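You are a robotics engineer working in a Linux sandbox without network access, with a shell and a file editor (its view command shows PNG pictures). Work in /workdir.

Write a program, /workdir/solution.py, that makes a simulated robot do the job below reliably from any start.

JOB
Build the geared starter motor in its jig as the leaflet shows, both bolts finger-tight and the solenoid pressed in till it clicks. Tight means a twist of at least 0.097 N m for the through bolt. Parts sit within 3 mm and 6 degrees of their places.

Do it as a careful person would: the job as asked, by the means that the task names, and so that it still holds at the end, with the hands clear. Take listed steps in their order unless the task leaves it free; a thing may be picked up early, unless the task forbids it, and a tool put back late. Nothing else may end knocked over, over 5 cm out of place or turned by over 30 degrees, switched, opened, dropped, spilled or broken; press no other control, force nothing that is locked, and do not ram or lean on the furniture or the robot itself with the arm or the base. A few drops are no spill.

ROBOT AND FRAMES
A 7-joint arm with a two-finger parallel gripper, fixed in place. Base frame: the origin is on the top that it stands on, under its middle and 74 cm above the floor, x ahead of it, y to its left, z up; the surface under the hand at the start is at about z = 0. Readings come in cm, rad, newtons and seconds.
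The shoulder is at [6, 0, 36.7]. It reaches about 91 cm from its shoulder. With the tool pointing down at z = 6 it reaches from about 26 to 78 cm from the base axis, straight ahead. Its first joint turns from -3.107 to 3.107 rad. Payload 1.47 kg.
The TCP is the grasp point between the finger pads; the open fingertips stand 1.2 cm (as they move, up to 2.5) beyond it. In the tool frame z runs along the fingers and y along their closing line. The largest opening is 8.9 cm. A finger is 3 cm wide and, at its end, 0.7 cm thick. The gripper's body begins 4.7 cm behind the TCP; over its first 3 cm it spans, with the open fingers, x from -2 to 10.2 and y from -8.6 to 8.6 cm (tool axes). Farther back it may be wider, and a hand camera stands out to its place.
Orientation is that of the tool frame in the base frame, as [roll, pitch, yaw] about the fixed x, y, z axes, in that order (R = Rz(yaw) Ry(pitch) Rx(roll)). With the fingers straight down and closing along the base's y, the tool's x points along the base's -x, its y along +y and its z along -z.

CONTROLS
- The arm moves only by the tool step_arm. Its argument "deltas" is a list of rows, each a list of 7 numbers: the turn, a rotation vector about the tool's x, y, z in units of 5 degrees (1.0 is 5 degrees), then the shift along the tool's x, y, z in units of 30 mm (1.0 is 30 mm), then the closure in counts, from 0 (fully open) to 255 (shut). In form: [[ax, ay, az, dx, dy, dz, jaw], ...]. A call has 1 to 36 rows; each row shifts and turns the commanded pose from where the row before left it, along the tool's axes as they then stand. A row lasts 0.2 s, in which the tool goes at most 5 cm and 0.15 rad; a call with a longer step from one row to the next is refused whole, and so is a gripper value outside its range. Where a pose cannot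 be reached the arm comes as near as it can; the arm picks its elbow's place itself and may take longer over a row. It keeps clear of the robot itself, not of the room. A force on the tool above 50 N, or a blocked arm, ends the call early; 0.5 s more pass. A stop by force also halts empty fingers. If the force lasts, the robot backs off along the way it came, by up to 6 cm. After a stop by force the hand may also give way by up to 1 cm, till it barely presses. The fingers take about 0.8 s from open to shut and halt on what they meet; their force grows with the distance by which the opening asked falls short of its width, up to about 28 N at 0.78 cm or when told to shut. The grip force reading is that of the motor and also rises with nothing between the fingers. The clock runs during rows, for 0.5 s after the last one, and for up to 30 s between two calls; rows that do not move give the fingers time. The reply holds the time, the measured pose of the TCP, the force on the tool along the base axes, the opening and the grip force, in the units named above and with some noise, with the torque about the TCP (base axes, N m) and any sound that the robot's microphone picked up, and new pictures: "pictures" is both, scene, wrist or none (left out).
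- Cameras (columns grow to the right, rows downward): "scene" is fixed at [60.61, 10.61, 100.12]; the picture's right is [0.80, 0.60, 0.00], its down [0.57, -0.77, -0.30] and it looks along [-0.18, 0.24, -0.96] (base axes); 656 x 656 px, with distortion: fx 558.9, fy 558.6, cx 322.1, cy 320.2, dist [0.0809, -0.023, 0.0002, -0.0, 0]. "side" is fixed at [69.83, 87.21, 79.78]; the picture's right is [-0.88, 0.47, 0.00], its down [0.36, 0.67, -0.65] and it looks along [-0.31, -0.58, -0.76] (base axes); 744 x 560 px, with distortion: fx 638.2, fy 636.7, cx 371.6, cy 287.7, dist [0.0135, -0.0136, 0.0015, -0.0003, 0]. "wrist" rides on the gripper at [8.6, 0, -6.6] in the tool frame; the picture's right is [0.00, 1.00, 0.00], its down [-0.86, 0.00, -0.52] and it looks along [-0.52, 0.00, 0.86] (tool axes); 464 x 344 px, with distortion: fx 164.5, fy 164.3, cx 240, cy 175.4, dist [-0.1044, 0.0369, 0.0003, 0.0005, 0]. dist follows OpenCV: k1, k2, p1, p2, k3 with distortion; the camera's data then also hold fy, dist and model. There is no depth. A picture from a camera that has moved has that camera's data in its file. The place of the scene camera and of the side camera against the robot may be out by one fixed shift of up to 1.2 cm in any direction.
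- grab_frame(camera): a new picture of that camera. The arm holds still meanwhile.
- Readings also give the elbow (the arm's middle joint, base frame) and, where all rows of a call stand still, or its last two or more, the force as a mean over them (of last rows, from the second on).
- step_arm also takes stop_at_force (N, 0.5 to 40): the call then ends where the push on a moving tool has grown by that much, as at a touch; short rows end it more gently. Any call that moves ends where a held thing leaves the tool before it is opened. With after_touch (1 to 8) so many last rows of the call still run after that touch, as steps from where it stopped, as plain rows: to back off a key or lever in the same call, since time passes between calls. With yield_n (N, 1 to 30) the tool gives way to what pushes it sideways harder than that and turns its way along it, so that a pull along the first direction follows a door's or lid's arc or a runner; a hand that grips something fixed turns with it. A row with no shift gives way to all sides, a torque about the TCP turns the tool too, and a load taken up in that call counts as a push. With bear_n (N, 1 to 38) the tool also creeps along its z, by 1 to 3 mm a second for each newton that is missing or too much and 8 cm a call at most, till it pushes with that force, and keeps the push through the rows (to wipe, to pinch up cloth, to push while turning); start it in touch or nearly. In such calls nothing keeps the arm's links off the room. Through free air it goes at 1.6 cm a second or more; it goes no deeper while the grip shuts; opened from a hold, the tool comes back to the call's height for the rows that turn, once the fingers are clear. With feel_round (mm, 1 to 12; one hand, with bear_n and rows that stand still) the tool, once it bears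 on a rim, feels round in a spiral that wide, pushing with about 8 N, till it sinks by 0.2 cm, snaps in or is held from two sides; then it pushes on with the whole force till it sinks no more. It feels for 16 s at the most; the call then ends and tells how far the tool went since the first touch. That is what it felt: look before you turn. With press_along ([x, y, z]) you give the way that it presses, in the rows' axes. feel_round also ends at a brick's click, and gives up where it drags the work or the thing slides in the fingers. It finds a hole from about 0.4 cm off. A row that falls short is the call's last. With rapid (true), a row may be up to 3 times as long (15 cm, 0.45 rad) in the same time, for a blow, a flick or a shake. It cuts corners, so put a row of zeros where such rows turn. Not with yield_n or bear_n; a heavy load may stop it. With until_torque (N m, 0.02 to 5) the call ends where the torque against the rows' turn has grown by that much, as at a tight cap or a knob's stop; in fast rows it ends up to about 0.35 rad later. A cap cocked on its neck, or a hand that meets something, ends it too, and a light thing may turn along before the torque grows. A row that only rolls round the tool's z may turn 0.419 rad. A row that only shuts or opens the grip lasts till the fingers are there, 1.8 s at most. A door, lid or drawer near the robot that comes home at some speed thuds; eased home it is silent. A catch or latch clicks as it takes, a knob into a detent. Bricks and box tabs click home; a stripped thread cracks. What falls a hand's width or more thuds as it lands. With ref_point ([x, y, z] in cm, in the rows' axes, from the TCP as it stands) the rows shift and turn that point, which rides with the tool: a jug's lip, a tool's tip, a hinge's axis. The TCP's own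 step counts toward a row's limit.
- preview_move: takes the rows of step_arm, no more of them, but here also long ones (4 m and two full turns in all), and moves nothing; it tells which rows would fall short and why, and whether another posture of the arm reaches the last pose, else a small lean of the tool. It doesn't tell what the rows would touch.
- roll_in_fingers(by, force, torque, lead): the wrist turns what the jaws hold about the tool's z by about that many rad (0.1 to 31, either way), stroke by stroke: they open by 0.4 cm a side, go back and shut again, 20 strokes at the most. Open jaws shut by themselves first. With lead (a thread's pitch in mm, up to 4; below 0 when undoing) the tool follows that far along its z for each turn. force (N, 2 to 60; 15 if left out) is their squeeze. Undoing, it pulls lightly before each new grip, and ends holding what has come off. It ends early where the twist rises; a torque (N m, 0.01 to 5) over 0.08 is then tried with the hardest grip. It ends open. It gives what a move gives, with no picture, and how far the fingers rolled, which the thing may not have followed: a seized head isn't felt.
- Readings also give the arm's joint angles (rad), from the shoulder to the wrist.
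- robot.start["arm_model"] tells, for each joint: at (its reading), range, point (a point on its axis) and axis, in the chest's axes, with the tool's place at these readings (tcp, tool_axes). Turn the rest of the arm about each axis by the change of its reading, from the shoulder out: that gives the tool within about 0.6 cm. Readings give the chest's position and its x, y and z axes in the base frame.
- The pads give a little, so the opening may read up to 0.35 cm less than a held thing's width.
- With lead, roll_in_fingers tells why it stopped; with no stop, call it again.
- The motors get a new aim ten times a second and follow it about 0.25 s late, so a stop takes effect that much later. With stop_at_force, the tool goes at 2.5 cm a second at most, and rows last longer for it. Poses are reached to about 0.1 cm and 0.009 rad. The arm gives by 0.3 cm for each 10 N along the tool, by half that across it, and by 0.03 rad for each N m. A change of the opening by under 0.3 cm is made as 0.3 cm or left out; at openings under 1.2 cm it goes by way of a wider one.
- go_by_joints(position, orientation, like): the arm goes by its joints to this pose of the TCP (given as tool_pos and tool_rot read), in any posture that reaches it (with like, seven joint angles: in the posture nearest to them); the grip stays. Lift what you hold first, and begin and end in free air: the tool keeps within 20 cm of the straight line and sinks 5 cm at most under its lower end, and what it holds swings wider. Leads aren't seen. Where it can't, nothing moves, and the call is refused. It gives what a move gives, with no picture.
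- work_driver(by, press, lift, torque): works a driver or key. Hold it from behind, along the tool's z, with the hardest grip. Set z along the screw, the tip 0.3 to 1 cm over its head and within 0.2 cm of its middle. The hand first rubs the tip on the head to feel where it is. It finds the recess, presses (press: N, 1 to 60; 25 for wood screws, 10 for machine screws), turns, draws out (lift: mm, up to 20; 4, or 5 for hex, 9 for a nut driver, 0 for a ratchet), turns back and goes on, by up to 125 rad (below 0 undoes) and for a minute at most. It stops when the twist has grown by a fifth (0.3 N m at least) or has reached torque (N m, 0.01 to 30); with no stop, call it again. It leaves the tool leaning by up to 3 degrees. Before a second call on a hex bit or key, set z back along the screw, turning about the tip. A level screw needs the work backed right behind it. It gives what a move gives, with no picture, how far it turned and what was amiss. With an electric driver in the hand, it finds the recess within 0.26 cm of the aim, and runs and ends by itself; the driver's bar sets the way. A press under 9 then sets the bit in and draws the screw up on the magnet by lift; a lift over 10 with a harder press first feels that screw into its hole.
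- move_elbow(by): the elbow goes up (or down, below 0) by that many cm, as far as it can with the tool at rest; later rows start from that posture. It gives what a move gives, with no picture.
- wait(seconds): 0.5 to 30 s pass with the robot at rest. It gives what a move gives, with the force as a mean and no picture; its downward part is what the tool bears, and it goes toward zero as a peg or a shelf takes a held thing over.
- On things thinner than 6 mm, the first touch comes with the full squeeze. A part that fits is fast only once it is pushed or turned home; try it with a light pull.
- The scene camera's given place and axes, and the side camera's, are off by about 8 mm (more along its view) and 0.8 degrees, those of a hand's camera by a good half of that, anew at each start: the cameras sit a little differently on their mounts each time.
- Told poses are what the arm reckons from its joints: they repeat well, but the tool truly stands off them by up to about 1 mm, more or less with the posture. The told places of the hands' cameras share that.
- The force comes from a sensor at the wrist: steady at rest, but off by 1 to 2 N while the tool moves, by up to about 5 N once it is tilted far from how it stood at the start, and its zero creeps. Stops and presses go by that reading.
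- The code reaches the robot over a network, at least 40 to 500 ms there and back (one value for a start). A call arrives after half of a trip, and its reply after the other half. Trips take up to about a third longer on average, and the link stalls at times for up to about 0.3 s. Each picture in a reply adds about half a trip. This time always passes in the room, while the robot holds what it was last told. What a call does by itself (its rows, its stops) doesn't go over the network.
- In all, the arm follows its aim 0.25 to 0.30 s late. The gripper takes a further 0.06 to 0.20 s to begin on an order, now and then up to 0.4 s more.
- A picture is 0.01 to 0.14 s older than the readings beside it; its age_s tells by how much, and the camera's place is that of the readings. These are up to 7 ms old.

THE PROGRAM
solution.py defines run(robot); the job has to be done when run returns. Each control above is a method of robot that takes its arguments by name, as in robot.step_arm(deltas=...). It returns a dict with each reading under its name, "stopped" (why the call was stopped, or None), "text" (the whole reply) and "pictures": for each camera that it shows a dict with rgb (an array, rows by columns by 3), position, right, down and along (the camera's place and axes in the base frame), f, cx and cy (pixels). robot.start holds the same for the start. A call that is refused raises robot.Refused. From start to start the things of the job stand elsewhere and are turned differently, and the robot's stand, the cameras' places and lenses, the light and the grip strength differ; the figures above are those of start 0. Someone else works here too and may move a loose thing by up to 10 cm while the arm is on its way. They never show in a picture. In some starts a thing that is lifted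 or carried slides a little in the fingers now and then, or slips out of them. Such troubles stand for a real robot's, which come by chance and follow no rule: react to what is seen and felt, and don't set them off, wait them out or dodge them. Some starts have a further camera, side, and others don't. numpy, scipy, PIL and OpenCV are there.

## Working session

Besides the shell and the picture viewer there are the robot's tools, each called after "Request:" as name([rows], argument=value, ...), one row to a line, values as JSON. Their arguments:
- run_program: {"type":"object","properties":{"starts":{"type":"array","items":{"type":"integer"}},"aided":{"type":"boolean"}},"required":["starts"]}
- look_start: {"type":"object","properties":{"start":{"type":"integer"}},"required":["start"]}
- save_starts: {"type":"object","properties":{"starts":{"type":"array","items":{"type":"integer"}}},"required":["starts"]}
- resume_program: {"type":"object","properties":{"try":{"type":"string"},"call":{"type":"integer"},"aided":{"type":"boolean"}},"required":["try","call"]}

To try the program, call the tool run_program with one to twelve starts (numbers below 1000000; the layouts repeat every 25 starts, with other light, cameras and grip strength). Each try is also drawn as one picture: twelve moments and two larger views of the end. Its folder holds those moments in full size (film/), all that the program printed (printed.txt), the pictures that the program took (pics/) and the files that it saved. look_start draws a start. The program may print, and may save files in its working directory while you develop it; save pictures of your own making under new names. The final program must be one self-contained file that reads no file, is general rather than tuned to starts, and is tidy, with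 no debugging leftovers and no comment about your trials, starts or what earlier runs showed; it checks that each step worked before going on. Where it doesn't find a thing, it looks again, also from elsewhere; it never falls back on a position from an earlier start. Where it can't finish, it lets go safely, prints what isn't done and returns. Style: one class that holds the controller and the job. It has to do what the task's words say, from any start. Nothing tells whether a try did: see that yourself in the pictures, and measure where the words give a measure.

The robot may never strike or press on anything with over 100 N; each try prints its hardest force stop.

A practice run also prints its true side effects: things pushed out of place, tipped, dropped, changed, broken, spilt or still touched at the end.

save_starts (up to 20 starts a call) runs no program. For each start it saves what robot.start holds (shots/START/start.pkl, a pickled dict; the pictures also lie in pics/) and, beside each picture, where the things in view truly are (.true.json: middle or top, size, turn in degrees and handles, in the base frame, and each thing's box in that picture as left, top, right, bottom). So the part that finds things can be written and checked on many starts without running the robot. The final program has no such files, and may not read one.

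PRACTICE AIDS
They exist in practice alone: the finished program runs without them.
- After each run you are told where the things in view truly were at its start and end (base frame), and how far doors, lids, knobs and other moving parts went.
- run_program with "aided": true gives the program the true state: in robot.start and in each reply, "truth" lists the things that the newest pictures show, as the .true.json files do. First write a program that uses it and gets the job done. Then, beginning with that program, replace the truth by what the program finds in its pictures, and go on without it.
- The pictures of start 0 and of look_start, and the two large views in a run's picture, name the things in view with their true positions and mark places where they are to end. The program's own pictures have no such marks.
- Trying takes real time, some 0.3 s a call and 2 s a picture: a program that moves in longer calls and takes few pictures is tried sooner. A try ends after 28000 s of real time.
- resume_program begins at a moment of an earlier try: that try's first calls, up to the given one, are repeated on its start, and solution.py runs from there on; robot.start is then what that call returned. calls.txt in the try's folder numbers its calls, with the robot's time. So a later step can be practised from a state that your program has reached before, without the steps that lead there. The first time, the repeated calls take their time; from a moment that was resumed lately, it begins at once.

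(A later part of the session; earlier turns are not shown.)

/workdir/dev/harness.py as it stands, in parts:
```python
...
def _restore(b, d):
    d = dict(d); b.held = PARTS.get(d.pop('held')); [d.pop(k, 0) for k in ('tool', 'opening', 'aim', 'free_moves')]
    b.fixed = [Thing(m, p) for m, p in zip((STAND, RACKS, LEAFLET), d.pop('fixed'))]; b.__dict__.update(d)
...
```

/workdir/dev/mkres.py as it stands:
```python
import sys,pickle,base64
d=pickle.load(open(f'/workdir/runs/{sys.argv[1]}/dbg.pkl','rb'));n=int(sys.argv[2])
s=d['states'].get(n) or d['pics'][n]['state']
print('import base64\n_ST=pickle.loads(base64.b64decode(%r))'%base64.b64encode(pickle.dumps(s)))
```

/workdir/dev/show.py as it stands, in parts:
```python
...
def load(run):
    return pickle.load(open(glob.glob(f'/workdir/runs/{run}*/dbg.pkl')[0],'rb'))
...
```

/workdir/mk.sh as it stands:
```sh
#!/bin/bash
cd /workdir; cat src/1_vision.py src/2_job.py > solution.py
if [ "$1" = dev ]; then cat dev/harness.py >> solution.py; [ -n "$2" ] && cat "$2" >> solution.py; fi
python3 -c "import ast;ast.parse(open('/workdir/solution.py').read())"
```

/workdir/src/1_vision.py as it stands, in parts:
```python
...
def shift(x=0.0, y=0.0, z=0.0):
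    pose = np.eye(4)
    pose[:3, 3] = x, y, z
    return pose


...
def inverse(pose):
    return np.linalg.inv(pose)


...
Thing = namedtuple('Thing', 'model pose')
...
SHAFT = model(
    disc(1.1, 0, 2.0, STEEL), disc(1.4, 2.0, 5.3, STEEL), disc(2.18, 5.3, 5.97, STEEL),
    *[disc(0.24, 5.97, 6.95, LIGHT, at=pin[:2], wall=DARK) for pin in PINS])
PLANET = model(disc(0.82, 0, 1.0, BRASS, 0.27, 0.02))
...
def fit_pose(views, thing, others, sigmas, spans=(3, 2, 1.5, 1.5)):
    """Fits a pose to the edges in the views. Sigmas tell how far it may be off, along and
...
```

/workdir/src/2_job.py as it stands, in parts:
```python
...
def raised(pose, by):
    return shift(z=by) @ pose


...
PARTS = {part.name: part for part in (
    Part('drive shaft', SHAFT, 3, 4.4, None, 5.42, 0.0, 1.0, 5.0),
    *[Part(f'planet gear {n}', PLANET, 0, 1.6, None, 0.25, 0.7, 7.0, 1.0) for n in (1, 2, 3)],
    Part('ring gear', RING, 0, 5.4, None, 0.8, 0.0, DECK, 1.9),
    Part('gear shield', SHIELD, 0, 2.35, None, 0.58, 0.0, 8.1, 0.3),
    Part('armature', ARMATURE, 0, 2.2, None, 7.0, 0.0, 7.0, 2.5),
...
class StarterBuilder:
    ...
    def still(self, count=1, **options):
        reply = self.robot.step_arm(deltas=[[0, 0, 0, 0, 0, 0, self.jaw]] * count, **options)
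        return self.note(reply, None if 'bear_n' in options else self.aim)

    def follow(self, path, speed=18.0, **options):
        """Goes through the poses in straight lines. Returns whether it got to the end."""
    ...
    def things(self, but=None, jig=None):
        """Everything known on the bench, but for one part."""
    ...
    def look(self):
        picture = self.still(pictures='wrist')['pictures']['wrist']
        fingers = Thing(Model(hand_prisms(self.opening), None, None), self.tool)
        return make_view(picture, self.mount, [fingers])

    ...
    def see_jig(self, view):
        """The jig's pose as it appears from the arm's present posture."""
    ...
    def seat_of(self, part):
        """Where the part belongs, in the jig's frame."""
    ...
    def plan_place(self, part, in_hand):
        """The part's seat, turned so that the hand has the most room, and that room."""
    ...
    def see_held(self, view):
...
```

```bash
cd /workdir; cat runs/013_start7/printed.txt | cut -c1-300 | sed 's/  */ /g'
```

```text
 #1 t596.3 roll by=1.5 forc=15 torq=0.15 lead=1.0 p [40.33, -12.1, 19.23] F [-0.5, 0.8, -0.7] Tz -0.01 w 1.89 0.0 e 66 fingers rolled: 0.14 strokes: 2 stopped: the twist at the wrist rose to the torque asked for
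 #2 t597.1 step delt=1 pict=wrist p [40.33, -12.1, 19.23] F [-0.5, 0.8, -0.5] Tz 0.0 w 1.89 0.1 e 66
{'name': 'through bolt', 'centre': [40.3, -12.0, 11.3], 'size': [1.5, 1.5, 12.6], 'yaw': 60.0, 'tilt': 0, 'foot_top_z': [5.0, 17.6]}
 #3 t609.2 roll by=1.5 forc=15 torq=0.2 lead=1.0 p [40.31, -12.12, 19.21] F [-0.2, 0.5, -0.5] Tz -0.01 w 1.91 0.1 e 66 fingers rolled: 0.297 strokes: 2 stopped: the twist at the wrist rose to the torque asked for
 #4 t610.0 step delt=1 pict=wrist p [40.31, -12.11, 19.21] F [-0.3, 0.7, -0.5] Tz -0.01 w 1.91 0.0 e 66
{'name': 'through bolt', 'centre': [40.3, -12.0, 11.3], 'size': [1.5, 1.5, 12.6], 'yaw': 40.0, 'tilt': 0, 'foot_top_z': [5.0, 17.6]}
 #5 t618.2 roll by=1.5 forc=15 torq=0.3 lead=1.0 p [40.26, -12.01, 19.2] F [-0.4, 0.5, -0.3] Tz -0.01 w 1.89 0.1 e 66 fingers rolled: 1.501 strokes: 2
 #6 t619.0 step delt=1 pict=wrist p [40.26, -12.02, 19.2] F [-0.4, 0.7, -0.2] Tz 0.0 w 1.89 0.1 e 66
{'name': 'through bolt', 'centre': [40.3, -12.0, 11.3], 'size': [1.5, 1.5, 12.6], 'yaw': 13.0, 'tilt': 0, 'foot_top_z': [5.0, 17.6]}
 #7 t620.7 step delt=5 p [40.26, -12.02, 23.23] F [-0.4, 0.7, -0.4] Tz -0.01 w 1.89 0.0 e 66
== pick solenoid after call 7
 grasp [ 0.128 32.353 10.487 -2.482 0. 0. -0. ]
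 #8 t623.4 step delt=8 p [38.09, 4.19, 19.03] F [-0.2, 0.6, -0.2] Tz 0.0 w 5.61 0.0 e 66
 #9 t624.2 step delt=1 pict=wrist p [38.11, 4.16, 19.03] F [-0.5, 0.3, -0.4] Tz -0.01 w 5.61 0.0 e 66
 fit solenoid 0.83 [ 38.41 4.51 4.1 0. 0. 133.9 ] d [ 0.04 -0.06 -0. ] truth [38.4, 4.5, 7.9] foot 4.1 yaw 135.0 tilt 0
 grasp [ 0.131 32.397 10.487 -2.506 0. 0. -0. ]
 #10 t625.5 step delt=2 p [38.12, 4.25, 15.09] F [-0.5, 0.5, -0.5] Tz 0.01 w 5.61 0.1 e 66
 #11 t628.1 step delt=10 stop=6 p [38.14, 4.17, 10.47] F [-0.4, 0.6, -0.3] Tz 0.01 w 5.61 0.1 e 66
 #12 t628.9 step delt=1 pict=wrist p [38.14, 4.18, 10.48] F [-0.3, 0.8, -0.7] Tz 0.01 w 5.61 0.0 e 66
 fit solenoid 0.73 [ 38.4 4.51 4.1 0. 0. 135.16] d [-0.01 0.01 0. ] truth [38.4, 4.5, 7.9] foot 4.1 yaw 135.0 tilt 0
 #13 t630.9 step delt=2 p [38.12, 4.2, 10.48] F [-0.6, 0.8, -0.5] Tz 0.0 w 3.99 27.5 e 66
 #14 t631.9 step delt=2 p [38.12, 4.19, 10.48] F [-0.1, 0.6, -0.6] Tz 0.0 w 3.99 27.7 e 66
 #15 t632.7 step delt=1 pict=wrist p [38.12, 4.19, 10.48] F [0.5, 0.8, -0.5] Tz -0.01 w 3.99 27.6 e 66
 fit solenoid 0.57 [ 38.43 4.51 4.1 0.18 -0.19 135.11] d [ 0.03 -0.01 -0. ] truth [38.4, 4.4, 7.9] foot 4.1 yaw 135.0 tilt 0
 in hand [ -0.46 -0.02 -6.38 -0.09 0.37 -88.98]
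 #16 t633.7 step delt=2 p [38.16, 4.15, 11.38] F [-0.7, 1.0, -4.4] Tz -0.01 w 3.99 27.4 e 66
 #17 t635.1 step delt=4 p [38.12, 4.16, 17.36] F [-0.5, 0.4, -4.1] Tz 0.0 w 3.99 27.1 e 66
 #18 t641.9 step delt=30 p [47.38, -10.59, 13.82] F [-0.6, 0.8, -3.6] Tz 0.02 w 3.99 27.6 e 64
 #19 t642.6 step delt=1 pict=wrist p [47.36, -10.58, 13.84] F [-0.5, 0.7, -3.9] Tz 0.01 w 3.99 27.9 e 64
 fit solenoid 0.56 [ 47.08 -10.86 7.46 0.26 -0.02 -44.59] d [ 0.02 -0.01 0. ] truth [47.1, -10.9, 11.3] foot 7.5 yaw -45.0 tilt 0
 in hand [ -0.45 -0.04 -6.38 -0.03 0.32 -88.59]
 fit jig 0.80 [ 43.13 -14.82 0.04 0. 0. 135.16] d [-0. 0.01 0.04] 
 #20 t643.6 step delt=1 p [47.37, -10.58, 12.9] F [-0.6, 0.8, -3.9] Tz 0.0 w 3.99 27.6 e 64
 #21 t646.2 step delt=15 stop=3 p [47.35, -10.55, 11.24] F [-0.4, 0.6, -2.8] Tz 0.01 w 3.99 27.5 e 63 stopped in row 11
 #22 t647.0 step delt=1 pict=wrist p [47.36, -10.55, 11.24] F [-0.2, 0.6, -3.0] Tz 0.0 w 3.99 27.7 e 63
{'name': 'solenoid', 'centre': [47.1, -10.9, 8.6], 'size': [4.0, 4.0, 7.6], 'yaw': -45.0, 'tilt': 0, 'foot_top_z': [4.8, 12.4]}
 #23 t647.9 step delt=1 p [47.37, -10.55, 11.23] F [-0.5, 0.9, -0.8] Tz 0.0 w 3.99 27.1 e 63
 #24 t648.6 step delt=1 p [47.39, -10.55, 11.23] F [-1.2, 1.2, 2.1] Tz 0.0 w 3.99 27.7 e 63
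 #25 t649.4 step delt=1 pict=wrist p [47.4, -10.56, 11.23] F [-0.9, 0.9, 2.4] Tz 0.0 w 3.99 27.6 e 63
{'name': 'solenoid', 'centre': [47.1, -10.9, 8.6], 'size': [4.0, 4.0, 7.6], 'yaw': -45.0, 'tilt': 0, 'foot_top_z': [4.8, 12.4]}
 #26 t650.3 step delt=1 p [47.41, -10.56, 11.21] F [-2.0, 1.2, 4.8] Tz 0.0 w 3.99 27.4 e 63
 #27 t651.1 step delt=1 p [47.42, -10.57, 11.2] F [-3.0, 1.4, 7.5] Tz 0.0 w 3.99 27.5 e 63
 #28 t651.9 step delt=1 pict=wrist p [47.42, -10.57, 11.2] F [-3.0, 1.6, 7.3] Tz 0.0 w 3.99 27.2 e 63
{'name': 'solenoid', 'centre': [47.1, -10.9, 8.6], 'size': [4.0, 4.0, 7.6], 'yaw': -45.0, 'tilt': 0, 'foot_top_z': [4.8, 12.4]}
 #29 t652.7 step delt=1 p [47.43, -10.57, 11.2] F [-5.0, 2.0, 12.2] Tz 0.0 w 3.99 27.5 e 63
 #30 t653.5 step delt=1 p [47.42, -10.56, 11.19] F [-4.8, 1.6, 13.7] Tz -0.01 w 3.99 27.5 e 63
 #31 t654.3 step delt=1 pict=wrist p [47.42, -10.56, 11.19] F [-5.1, 1.6, 13.9] Tz -0.01 w 3.99 27.5 e 63
{'name': 'solenoid', 'centre': [47.1, -10.9, 8.6], 'size': [4.0, 4.0, 7.6], 'yaw': -45.0, 'tilt': 0, 'foot_top_z': [4.8, 12.4]}
 #32 t655.1 step delt=1 p [47.37, -10.59, 11.09] F [-7.8, 2.4, 15.4] Tz 0.01 w 3.99 27.7 e 63 heard: snap
 #33 t655.9 step delt=1 p [47.37, -10.59, 11.09] F [-7.6, 2.7, 17.1] Tz 0.01 w 3.99 27.8 e 63
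 #34 t656.7 step delt=1 pict=wrist p [47.38, -10.59, 11.09] F [-7.5, 2.8, 17.0] Tz 0.03 w 3.99 28.2 e 63
{'name': 'solenoid', 'centre': [47.1, -10.9, 8.5], 'size': [4.0, 4.0, 7.6], 'yaw': -45.0, 'tilt': 0, 'foot_top_z': [4.7, 12.3]}
 #35 t657.5 step delt=1 p [47.38, -10.59, 11.09] F [-8.9, 3.0, 19.5] Tz -0.04 w 3.99 27.5 e 63
 #36 t658.3 step delt=1 p [47.38, -10.59, 11.09] F [-10.9, 3.6, 24.5] Tz -0.01 w 3.99 27.7 e 63
 #37 t659.1 step delt=1 pict=wrist p [47.38, -10.59, 11.09] F [-10.6, 3.5, 24.3] Tz 0.01 w 3.99 27.6 e 63
{'name': 'solenoid', 'centre': [47.1, -10.9, 8.5], 'size': [4.0, 4.0, 7.6], 'yaw': -45.0, 'tilt': 0, 'foot_top_z': [4.7, 12.3]}
 #38 t660.0 step delt=1 p [47.38, -10.58, 11.05] F [-11.3, 4.1, 25.5] Tz -0.03 w 3.99 28.6 e 63
 #39 t660.8 step delt=1 p [47.41, -10.56, 10.94] F [-12.1, 4.5, 26.3] Tz -0.03 w 3.99 28.2 e 63
 #40 t661.5 step delt=1 pict=wrist p [47.42, -10.55, 10.9] F [-11.2, 4.2, 25.4] Tz -0.05 w 3.99 28.0 e 63
{'name': 'solenoid', 'centre': [47.1, -10.9, 8.5], 'size': [4.0, 4.0, 7.6], 'yaw': -45.0, 'tilt': 0, 'foot_top_z': [4.7, 12.3]}
 #41 t663.8 step delt=2 p [47.41, -10.54, 10.9] F [-0.4, 0.8, -0.3] Tz -0.01 w 5.04 0.0 e 63
 #42 t665.4 step delt=5 p [47.35, -10.47, 14.7] F [-0.4, 0.6, -0.5] Tz -0.02 w 5.04 0.0 e 64
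 #43 t666.2 step delt=1 pict=wrist p [47.37, -10.47, 14.68] F [-0.3, 0.9, -0.4] Tz -0.02 w 5.04 0.1 e 65
{'name': 'solenoid', 'centre': [47.1, -10.9, 8.5], 'size': [4.0, 4.0, 7.6], 'yaw': -45.0, 'tilt': 0, 'foot_top_z': [4.7, 12.3]}
END cpu 1
 
```

```bash
cd /workdir/dev && python3 - <<'E'
from show import *
for r in ('011','012','013'):
    d=load(r)
    for n,p in d['pics'].items():
        print(r,n,[(t['name'][:5],t['centre'],t['tilt'],t['foot_top_z']) for t in p['truth'] if t['name'] in('end cover','brush plate')])
E
O=0 Z=1.4 python3 show.py 012 16 013 6 22 43
```

```text
011 2 [('brush', [43.2, -14.8, 14.9], 0, [14.2, 15.5]), ('end c', [43.2, -14.9, 16.1], 0, [14.5, 17.7])]
011 5 [('brush', [43.2, -14.8, 14.9], 0, [14.2, 15.5]), ('end c', [43.2, -14.9, 16.1], 0, [14.5, 17.7])]
011 8 [('brush', [43.2, -14.8, 14.9], 0, [14.2, 15.5]), ('end c', [43.2, -14.9, 16.1], 0, [14.5, 17.7])]
011 12 [('brush', [43.2, -14.8, 14.9], 0, [14.2, 15.5]), ('end c', [43.2, -14.9, 16.1], 0, [14.5, 17.7])]
011 16 [('brush', [43.2, -14.8, 14.9], 0, [14.2, 15.5]), ('end c', [43.1, -14.8, 16.1], 0, [14.5, 17.7])]
011 18 [('brush', [43.0, -14.7, 14.9], 0, [14.2, 15.5]), ('end c', [43.1, -14.8, 16.1], 0, [14.5, 17.7])]
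011 20 [('brush', [43.0, -14.7, 14.9], 0, [14.2, 15.5]), ('end c', [43.1, -14.8, 16.1], 0, [14.5, 17.7])]
011 22 [('brush', [43.0, -14.7, 14.9], 0, [14.2, 15.5]), ('end c', [43.1, -14.8, 16.1], 0, [14.5, 17.7])]
011 24 [('brush', [43.0, -14.7, 14.9], 0, [14.2, 15.5]), ('end c', [43.1, -14.8, 16.1], 0, [14.5, 17.7])]
012 3 [('brush', [43.0, -14.7, 14.9], 0, [14.2, 15.5]), ('end c', [43.1, -14.8, 16.1], 0, [14.5, 17.7])]
012 6 [('brush', [43.0, -14.7, 14.9], 0, [14.2, 15.5]), ('end c', [43.1, -14.8, 16.1], 0, [14.5, 17.7])]
012 8 [('brush', [43.0, -14.7, 14.9], 0, [14.2, 15.5]), ('end c', [43.1, -14.8, 16.1], 0, [14.5, 17.7])]
012 10 [('brush', [43.0, -14.7, 14.9], 0, [14.2, 15.5]), ('end c', [43.1, -14.8, 16.1], 0, [14.5, 17.7])]
012 12 [('brush', [43.0, -14.7, 14.9], 0, [14.2, 15.5]), ('end c', [43.1, -14.8, 16.1], 0, [14.5, 17.7])]
012 14 [('brush', [43.0, -14.7, 14.9], 0, [14.2, 15.5]), ('end c', [43.1, -14.8, 16.1], 0, [14.5, 17.8])]
012 16 [('brush', [43.0, -14.8, 14.9], 0, [14.2, 15.5]), ('end c', [43.1, -14.8, 16.2], 1, [14.4, 17.9])]
013 2 [('end c', [43.1, -14.8, 16.2], 3, [14.4, 18.1])]
013 4 [('brush', [43.0, -14.8, 14.9], 0, [14.2, 15.5]), ('end c', [43.1, -14.8, 16.3], 4, [14.4, 18.2])]
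013 6 [('brush', [43.1, -14.8, 14.9], 0, [14.2, 15.5]), ('end c', [43.1, -14.8, 16.4], 5, [14.3, 18.4])]
013 9 [('brush', [43.1, -14.8, 14.9], 0, [14.2, 15.5]), ('end c', [43.1, -14.8, 16.4], 5, [14.3, 18.4])]
013 12 [('end c', [43.1, -14.8, 16.4], 5, [14.3, 18.4])]
013 15 [('end c', [43.1, -14.8, 16.4], 5, [14.3, 18.4])]
013 19 [('brush', [43.1, -14.8, 14.9], 0, [14.2, 15.5]), ('end c', [43.1, -14.8, 16.4], 5, [14.3, 18.4])]
013 22 [('brush', [43.1, -14.8, 14.9], 0, [14.2, 15.5]), ('end c', [43.1, -14.8, 16.4], 5, [14.3, 18.4])]
013 25 [('brush', [43.1, -14.8, 14.9], 0, [14.2, 15.5]), ('end c', [43.1, -14.8, 16.4], 5, [14.3, 18.4])]
013 28 [('brush', [43.1, -14.8, 14.9], 0, [14.2, 15.5]), ('end c', [43.1, -14.8, 16.4], 5, [14.3, 18.4])]
013 31 [('brush', [43.1, -14.8, 14.9], 0, [14.2, 15.5]), ('end c', [43.1, -14.8, 16.4], 5, [14.3, 18.4])]
013 34 [('end c', [43.1, -14.8, 16.4], 5, [14.3, 18.4])]
013 37 [('end c', [43.1, -14.8, 16.4], 5, [14.3, 18.4])]
013 40 [('end c', [43.1, -14.8, 16.4], 5, [14.3, 18.4])]
013 43 [('brush', [43.1, -14.8, 14.9], 0, [14.2, 15.5]), ('end c', [43.1, -14.8, 16.4], 5, [14.3, 18.4])]
```

View /workdir/dev/a.png

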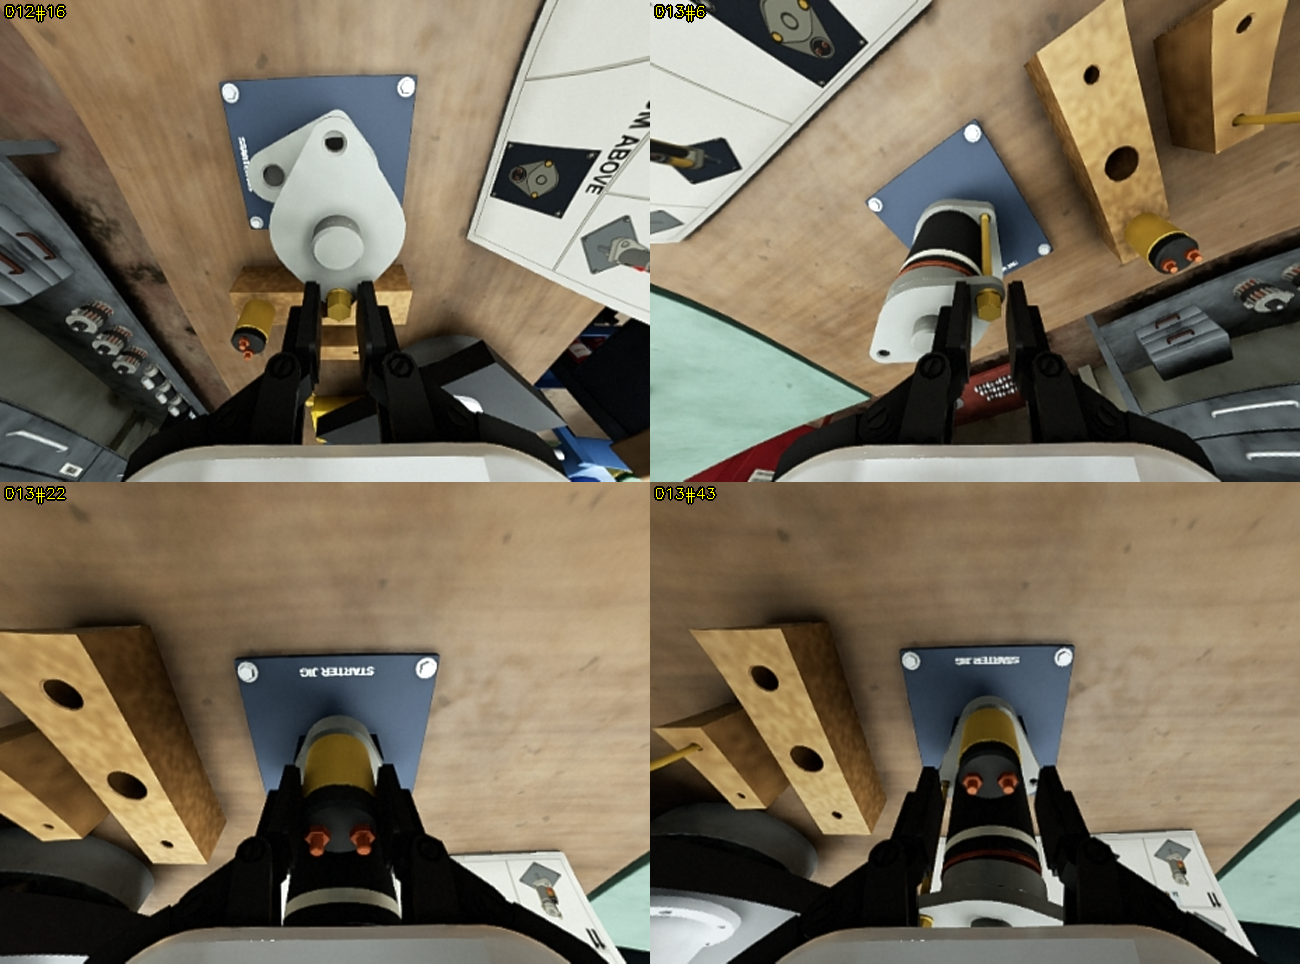

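```bash
cd /workdir
python3 dev/mkres.py 008_start7 60 > dev/x.py; cat >> dev/x.py <<'E'
def _main(b):
    _restore(b,_ST)
    part=PARTS['planet gear 1']
    seat = b.plan_place(part, b.in_hand).pose
    for off,mode in (((.0,0),0),((.07,0),0),((0,.12),1),((-.2,0),1),((0,-.3),1),((0,.12),2),((-.2,0),2),((0,.12),3),((-.2,0),3)):
        print('--',off,mode)
        view = b.look(); b.see_held(view); jig=b.see_jig(view)
        f=fit_pose([view],Thing(SHAFT,jig@b.built['drive shaft']),b.things('drive shaft',jig)+[Thing(PLANET,b.tool@b.in_hand)],[.05,.05,.01,0,0,.1])
        b.built['drive shaft']=inverse(jig)@f.pose
        seat[:3,3]=b.seat_of(part)[:3,3]
        home = jig @ seat @ inverse(b.in_hand);print('home',home[:3,3])
        home=shift(*off)@home
        b.follow([raised(home, part.lead + 0.4)], 5.0)
        if mode==2: b.follow([raised(home, -0.4)], 1.0, stop_at_force=8,yield_n=1)
        elif mode==3: b.follow([raised(home, -0.4)], 1.0, stop_at_force=12)
        else: b.follow([raised(home, -0.4)], 1.2, stop_at_force=4)
        if b.tool[2,3]-home[2,3]>.2 and mode==1:
            b.still(2,bear_n=8,feel_round=4)
        print('gap',b.tool[:3,3]-home[:3,3])
        b.follow([raised(b.tool,home[2,3]+2.2-b.tool[2,3])],3)
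E
./mk.sh dev dev/x.py
```

```text
(no output)
```

Request:
resume_program(try="008_start7", call=60, aided=true)

```text
start 7: the program ran to its end; ended at 171 s after 39 calls; force stops 1, the hardest at 50 N; side effects: starter planet is still touched; picture: runs/014_start7/film.png
truly, at the start (base frame, cm): drive shaft middle [39.0, -4.5, 3.5], turned 108.0 degrees; planet gear middle [60.0, -12.6, 0.5], turned 114.0 degrees; planet gear middle [76.6, -17.4, 0.5], turned 141.0 degrees; planet gear middle [57.2, -18.0, 0.5], turned 8.0 degrees; ring gear middle [50.2, 4.7, 1.2], turned -94.0 degrees; gear shield middle [55.0, -6.9, 0.7], turned 88.0 degrees; armature middle [27.4, -6.6, 7.6], turned 135.0 degrees; field casing middle [51.9, -37.1, 4.1], turned 16.0 degrees; brush plate middle [68.5, -16.2, 0.7], turned 70.0 degrees; end cover middle [69.4, -31.0, 1.6], turned 125.0 degrees; through bolt middle [27.4, 6.9, 6.3], turned 135.0 degrees; through bolt middle [22.8, 2.3, 6.3], turned 135.0 degrees; solenoid middle [38.4, 4.5, 7.9], turned 135.0 degrees
truly, at the end (base frame, cm): drive shaft middle [43.1, -14.9, 4.5], turned 143.0 degrees; planet gear middle [44.0, -15.3, 10.1], turned 9.0 degrees; planet gear middle [76.6, -17.4, 0.5], turned 141.0 degrees; planet gear middle [57.2, -18.0, 0.5], turned 8.0 degrees; ring gear middle [50.2, 4.7, 1.2], turned -94.0 degrees; gear shield middle [55.0, -6.9, 0.7], turned 88.0 degrees; armature middle [27.4, -6.6, 7.6], turned 135.0 degrees; field casing middle [51.9, -37.1, 4.1], turned 16.0 degrees; brush plate middle [68.5, -16.2, 0.7], turned 70.0 degrees; end cover middle [69.4, -31.0, 1.6], turned 125.0 degrees; through bolt middle [27.4, 6.9, 6.3], turned 135.0 degrees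; through bolt middle [22.8, 2.3, 6.3], turned 135.0 degrees; solenoid middle [38.4, 4.5, 7.9], turned 135.0 degrees; leaflet middle [32.4, -41.5, 13.3], turned 134.0 degrees
```

```bash
cd /workdir; cat runs/014_start7/printed.txt | grep -E "^--|home|gap|stop=|bear|drive|in hand|!!|END" | cut -c1-300 | sed 's/  */ /g'
```

```text
-- (0.0, 0) 0
 in hand [ 0.69 0.01 -2.73 0.27 0.47 148.71]
 fit drive shaft 0.69 [ 43.13 -14.93 1.03 0.26 -0.11 16.18] d [-0.09 -0.05 -0. ] truth [43.1, -14.9, 4.5] foot 1.0 yaw 136.0 tilt 0
home [ 44.915 -14.777 9.794]
 #3 t102.4 step delt=8 stop=4 p [44.92, -14.79, 9.74] F [0.3, -0.1, -0.1] Tz 0.0 w 1.64 27.3 e 63 stopped in row 8
gap [ 0.005 -0.013 -0.054]
-- (0.07, 0) 0
 in hand [ 0.64 0.02 -2.73 0.32 0.52 148.7 ]
 fit drive shaft 0.67 [ 43.12 -14.91 1.06 0.25 -0.13 13.06] d [-0.02 0.02 0. ] truth [43.1, -14.8, 4.5] foot 1.0 yaw 133.0 tilt 0
home [ 44.847 -14.85 9.826]
 #7 t107.2 step delt=8 stop=4 p [44.95, -14.81, 10.52] F [-0.2, -0.1, 0.0] Tz 0.01 w 1.64 27.1 e 63 stopped in row 5
gap [0.033 0.04 0.694]
-- (0, 0.12) 1
 in hand [ 0.62 0.03 -2.73 0.35 0.55 148.7 ]
 fit drive shaft 0.69 [ 43.14 -14.92 1.04 0.25 -0.13 12.09] d [ 0. -0.03 -0. ] truth [43.1, -14.9, 4.5] foot 1.0 yaw 132.0 tilt 0
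home [ 44.846 -14.887 9.801]
 #11 t111.9 step delt=8 stop=4 p [44.89, -14.76, 10.39] F [0.6, -0.2, -0.4] Tz 0.0 w 1.64 28.3 e 63 stopped in row 6
 #12 t124.9 step delt=2 bear=8 feel=4 p [45.1, -14.56, 9.57] F [-0.3, 0.0, 1.6] Tz -0.01 w 1.6 27.3 e 62 the tool went since the first touch: [0.21, 0.22, -0.15] stops so far: 1, the hardest at 50 N stopped in row 2: the force on the tool passed its limit at 50 N (the readings are from after the st
gap [ 0.254 0.207 -0.231]
-- (-0.2, 0) 1
 in hand [ 0.52 -0.02 -2.73 0.36 0.55 148.7 ]
 fit drive shaft 0.69 [ 43.17 -14.89 1.05 0.26 -0.1 19.2 ] d [0.05 0.02 0. ] truth [43.2, -14.8, 4.5] foot 1.0 yaw 140.0 tilt 0
home [ 44.885 -14.813 9.807]
 #16 t129.8 step delt=8 stop=4 p [44.75, -14.83, 10.53] F [-0.3, -0.1, 0.2] Tz 0.01 w 1.6 28.1 e 63 stops so far: 1, the hardest at 50 N stopped in row 5
 #17 t135.5 step delt=2 bear=8 feel=4 p [44.97, -14.57, 9.58] F [0.5, 0.1, 0.5] Tz 0.01 w 1.6 27.8 e 62 the tool went since the first touch: [0.24, 0.26, -0.94] stops so far: 1, the hardest at 50 N stopped in row 2: it sank and bears again, or is held from two sides; the commanded pose is now the m
gap [ 0.285 0.243 -0.227]
-- (0, -0.3) 1
 in hand [ 0.57 0.01 -2.73 0.39 0.53 148.7 ]
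 fit drive shaft 0.72 [ 43.09 -14.91 1.03 0.26 -0.11 18.17] d [-0.06 0. -0. ] truth [43.1, -14.8, 4.5] foot 1.0 yaw 138.0 tilt 0
home [ 44.809 -14.799 9.791]
 #21 t140.5 step delt=8 stop=4 p [44.86, -15.14, 10.49] F [-0.2, 0.1, 0.5] Tz 0.02 w 1.6 27.4 e 63 stops so far: 1, the hardest at 50 N stopped in row 5
 #22 t148.3 step delt=2 bear=8 feel=4 p [44.75, -15.35, 9.57] F [-0.6, -0.1, 1.0] Tz 0.01 w 1.55 27.6 e 62 the tool went since the first touch: [-0.15, -0.18, -0.92] stops so far: 1, the hardest at 50 N stopped in row 2: it sank and bears again, or is held from two sides; the commanded pose is now 
gap [-0.059 -0.251 -0.221]
-- (0, 0.12) 2
 in hand [ 0.56 0.02 -2.73 0.4 0.62 148.71]
 fit drive shaft 0.61 [ 43.14 -14.91 1.04 0.26 -0.1 19.74] d [0.05 0.01 0. ] truth [43.2, -14.8, 4.5] foot 1.0 yaw 147.0 tilt 0
home [ 44.861 -14.746 9.799]
 #26 t153.9 step delt=10 stop=8 yiel=1 p [44.9, -14.62, 10.34] F [-0.5, 0.4, 0.6] Tz 0.0 w 1.55 28.4 e 63 stops so far: 1, the hardest at 50 N stopped in row 8
gap [0.039 0.006 0.541]
-- (-0.2, 0) 2
 in hand [ 0.53 0.02 -2.73 0.41 0.73 148.71]
 fit drive shaft 0.67 [ 43.18 -14.89 1.04 0.27 -0.06 26.78] d [0.01 0.01 0. ] truth [43.2, -14.8, 4.5] foot 1.0 yaw 147.0 tilt 0
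home [ 44.916 -14.593 9.798]
 #30 t158.8 step delt=10 stop=8 yiel=1 p [44.76, -14.63, 10.33] F [-0.4, 0.3, 1.4] Tz -0.01 w 1.55 27.8 e 63 stops so far: 1, the hardest at 50 N stopped in row 8
gap [ 0.044 -0.037 0.532]
-- (0, 0.12) 3
 in hand [ 0.52 0.02 -2.73 0.43 0.79 148.71]
 fit drive shaft 0.70 [ 43.16 -14.88 1.05 0.28 -0.06 27.47] d [0.01 0.02 0. ] truth [43.2, -14.8, 4.5] foot 1.0 yaw 147.0 tilt 0
home [ 44.888 -14.574 9.8 ]
 #34 t164.3 step delt=9 stop=12 p [45.07, -14.45, 9.66] F [1.3, 1.4, 4.9] Tz 0.02 w 1.55 28.0 e 62 stops so far: 1, the hardest at 50 N
gap [ 0.182 0.004 -0.14 ]
-- (-0.2, 0) 3
 in hand [ 0.58 -0.02 -2.73 0.46 0.88 148.71]
 fit drive shaft 0.73 [ 43.1 -14.93 1.03 0.27 -0.08 23.41] d [-0.05 -0.06 -0. ] truth [43.1, -14.9, 4.5] foot 1.0 yaw 143.0 tilt 0
home [ 44.891 -14.69 9.786]
 #38 t170.0 step delt=9 stop=12 p [44.78, -14.69, 10.31] F [-0.1, -0.1, -0.4] Tz 0.0 w 1.55 27.8 e 62 stops so far: 1, the hardest at 50 N stopped in row 8
gap [0.089 0. 0.524]
END cpu 1
```

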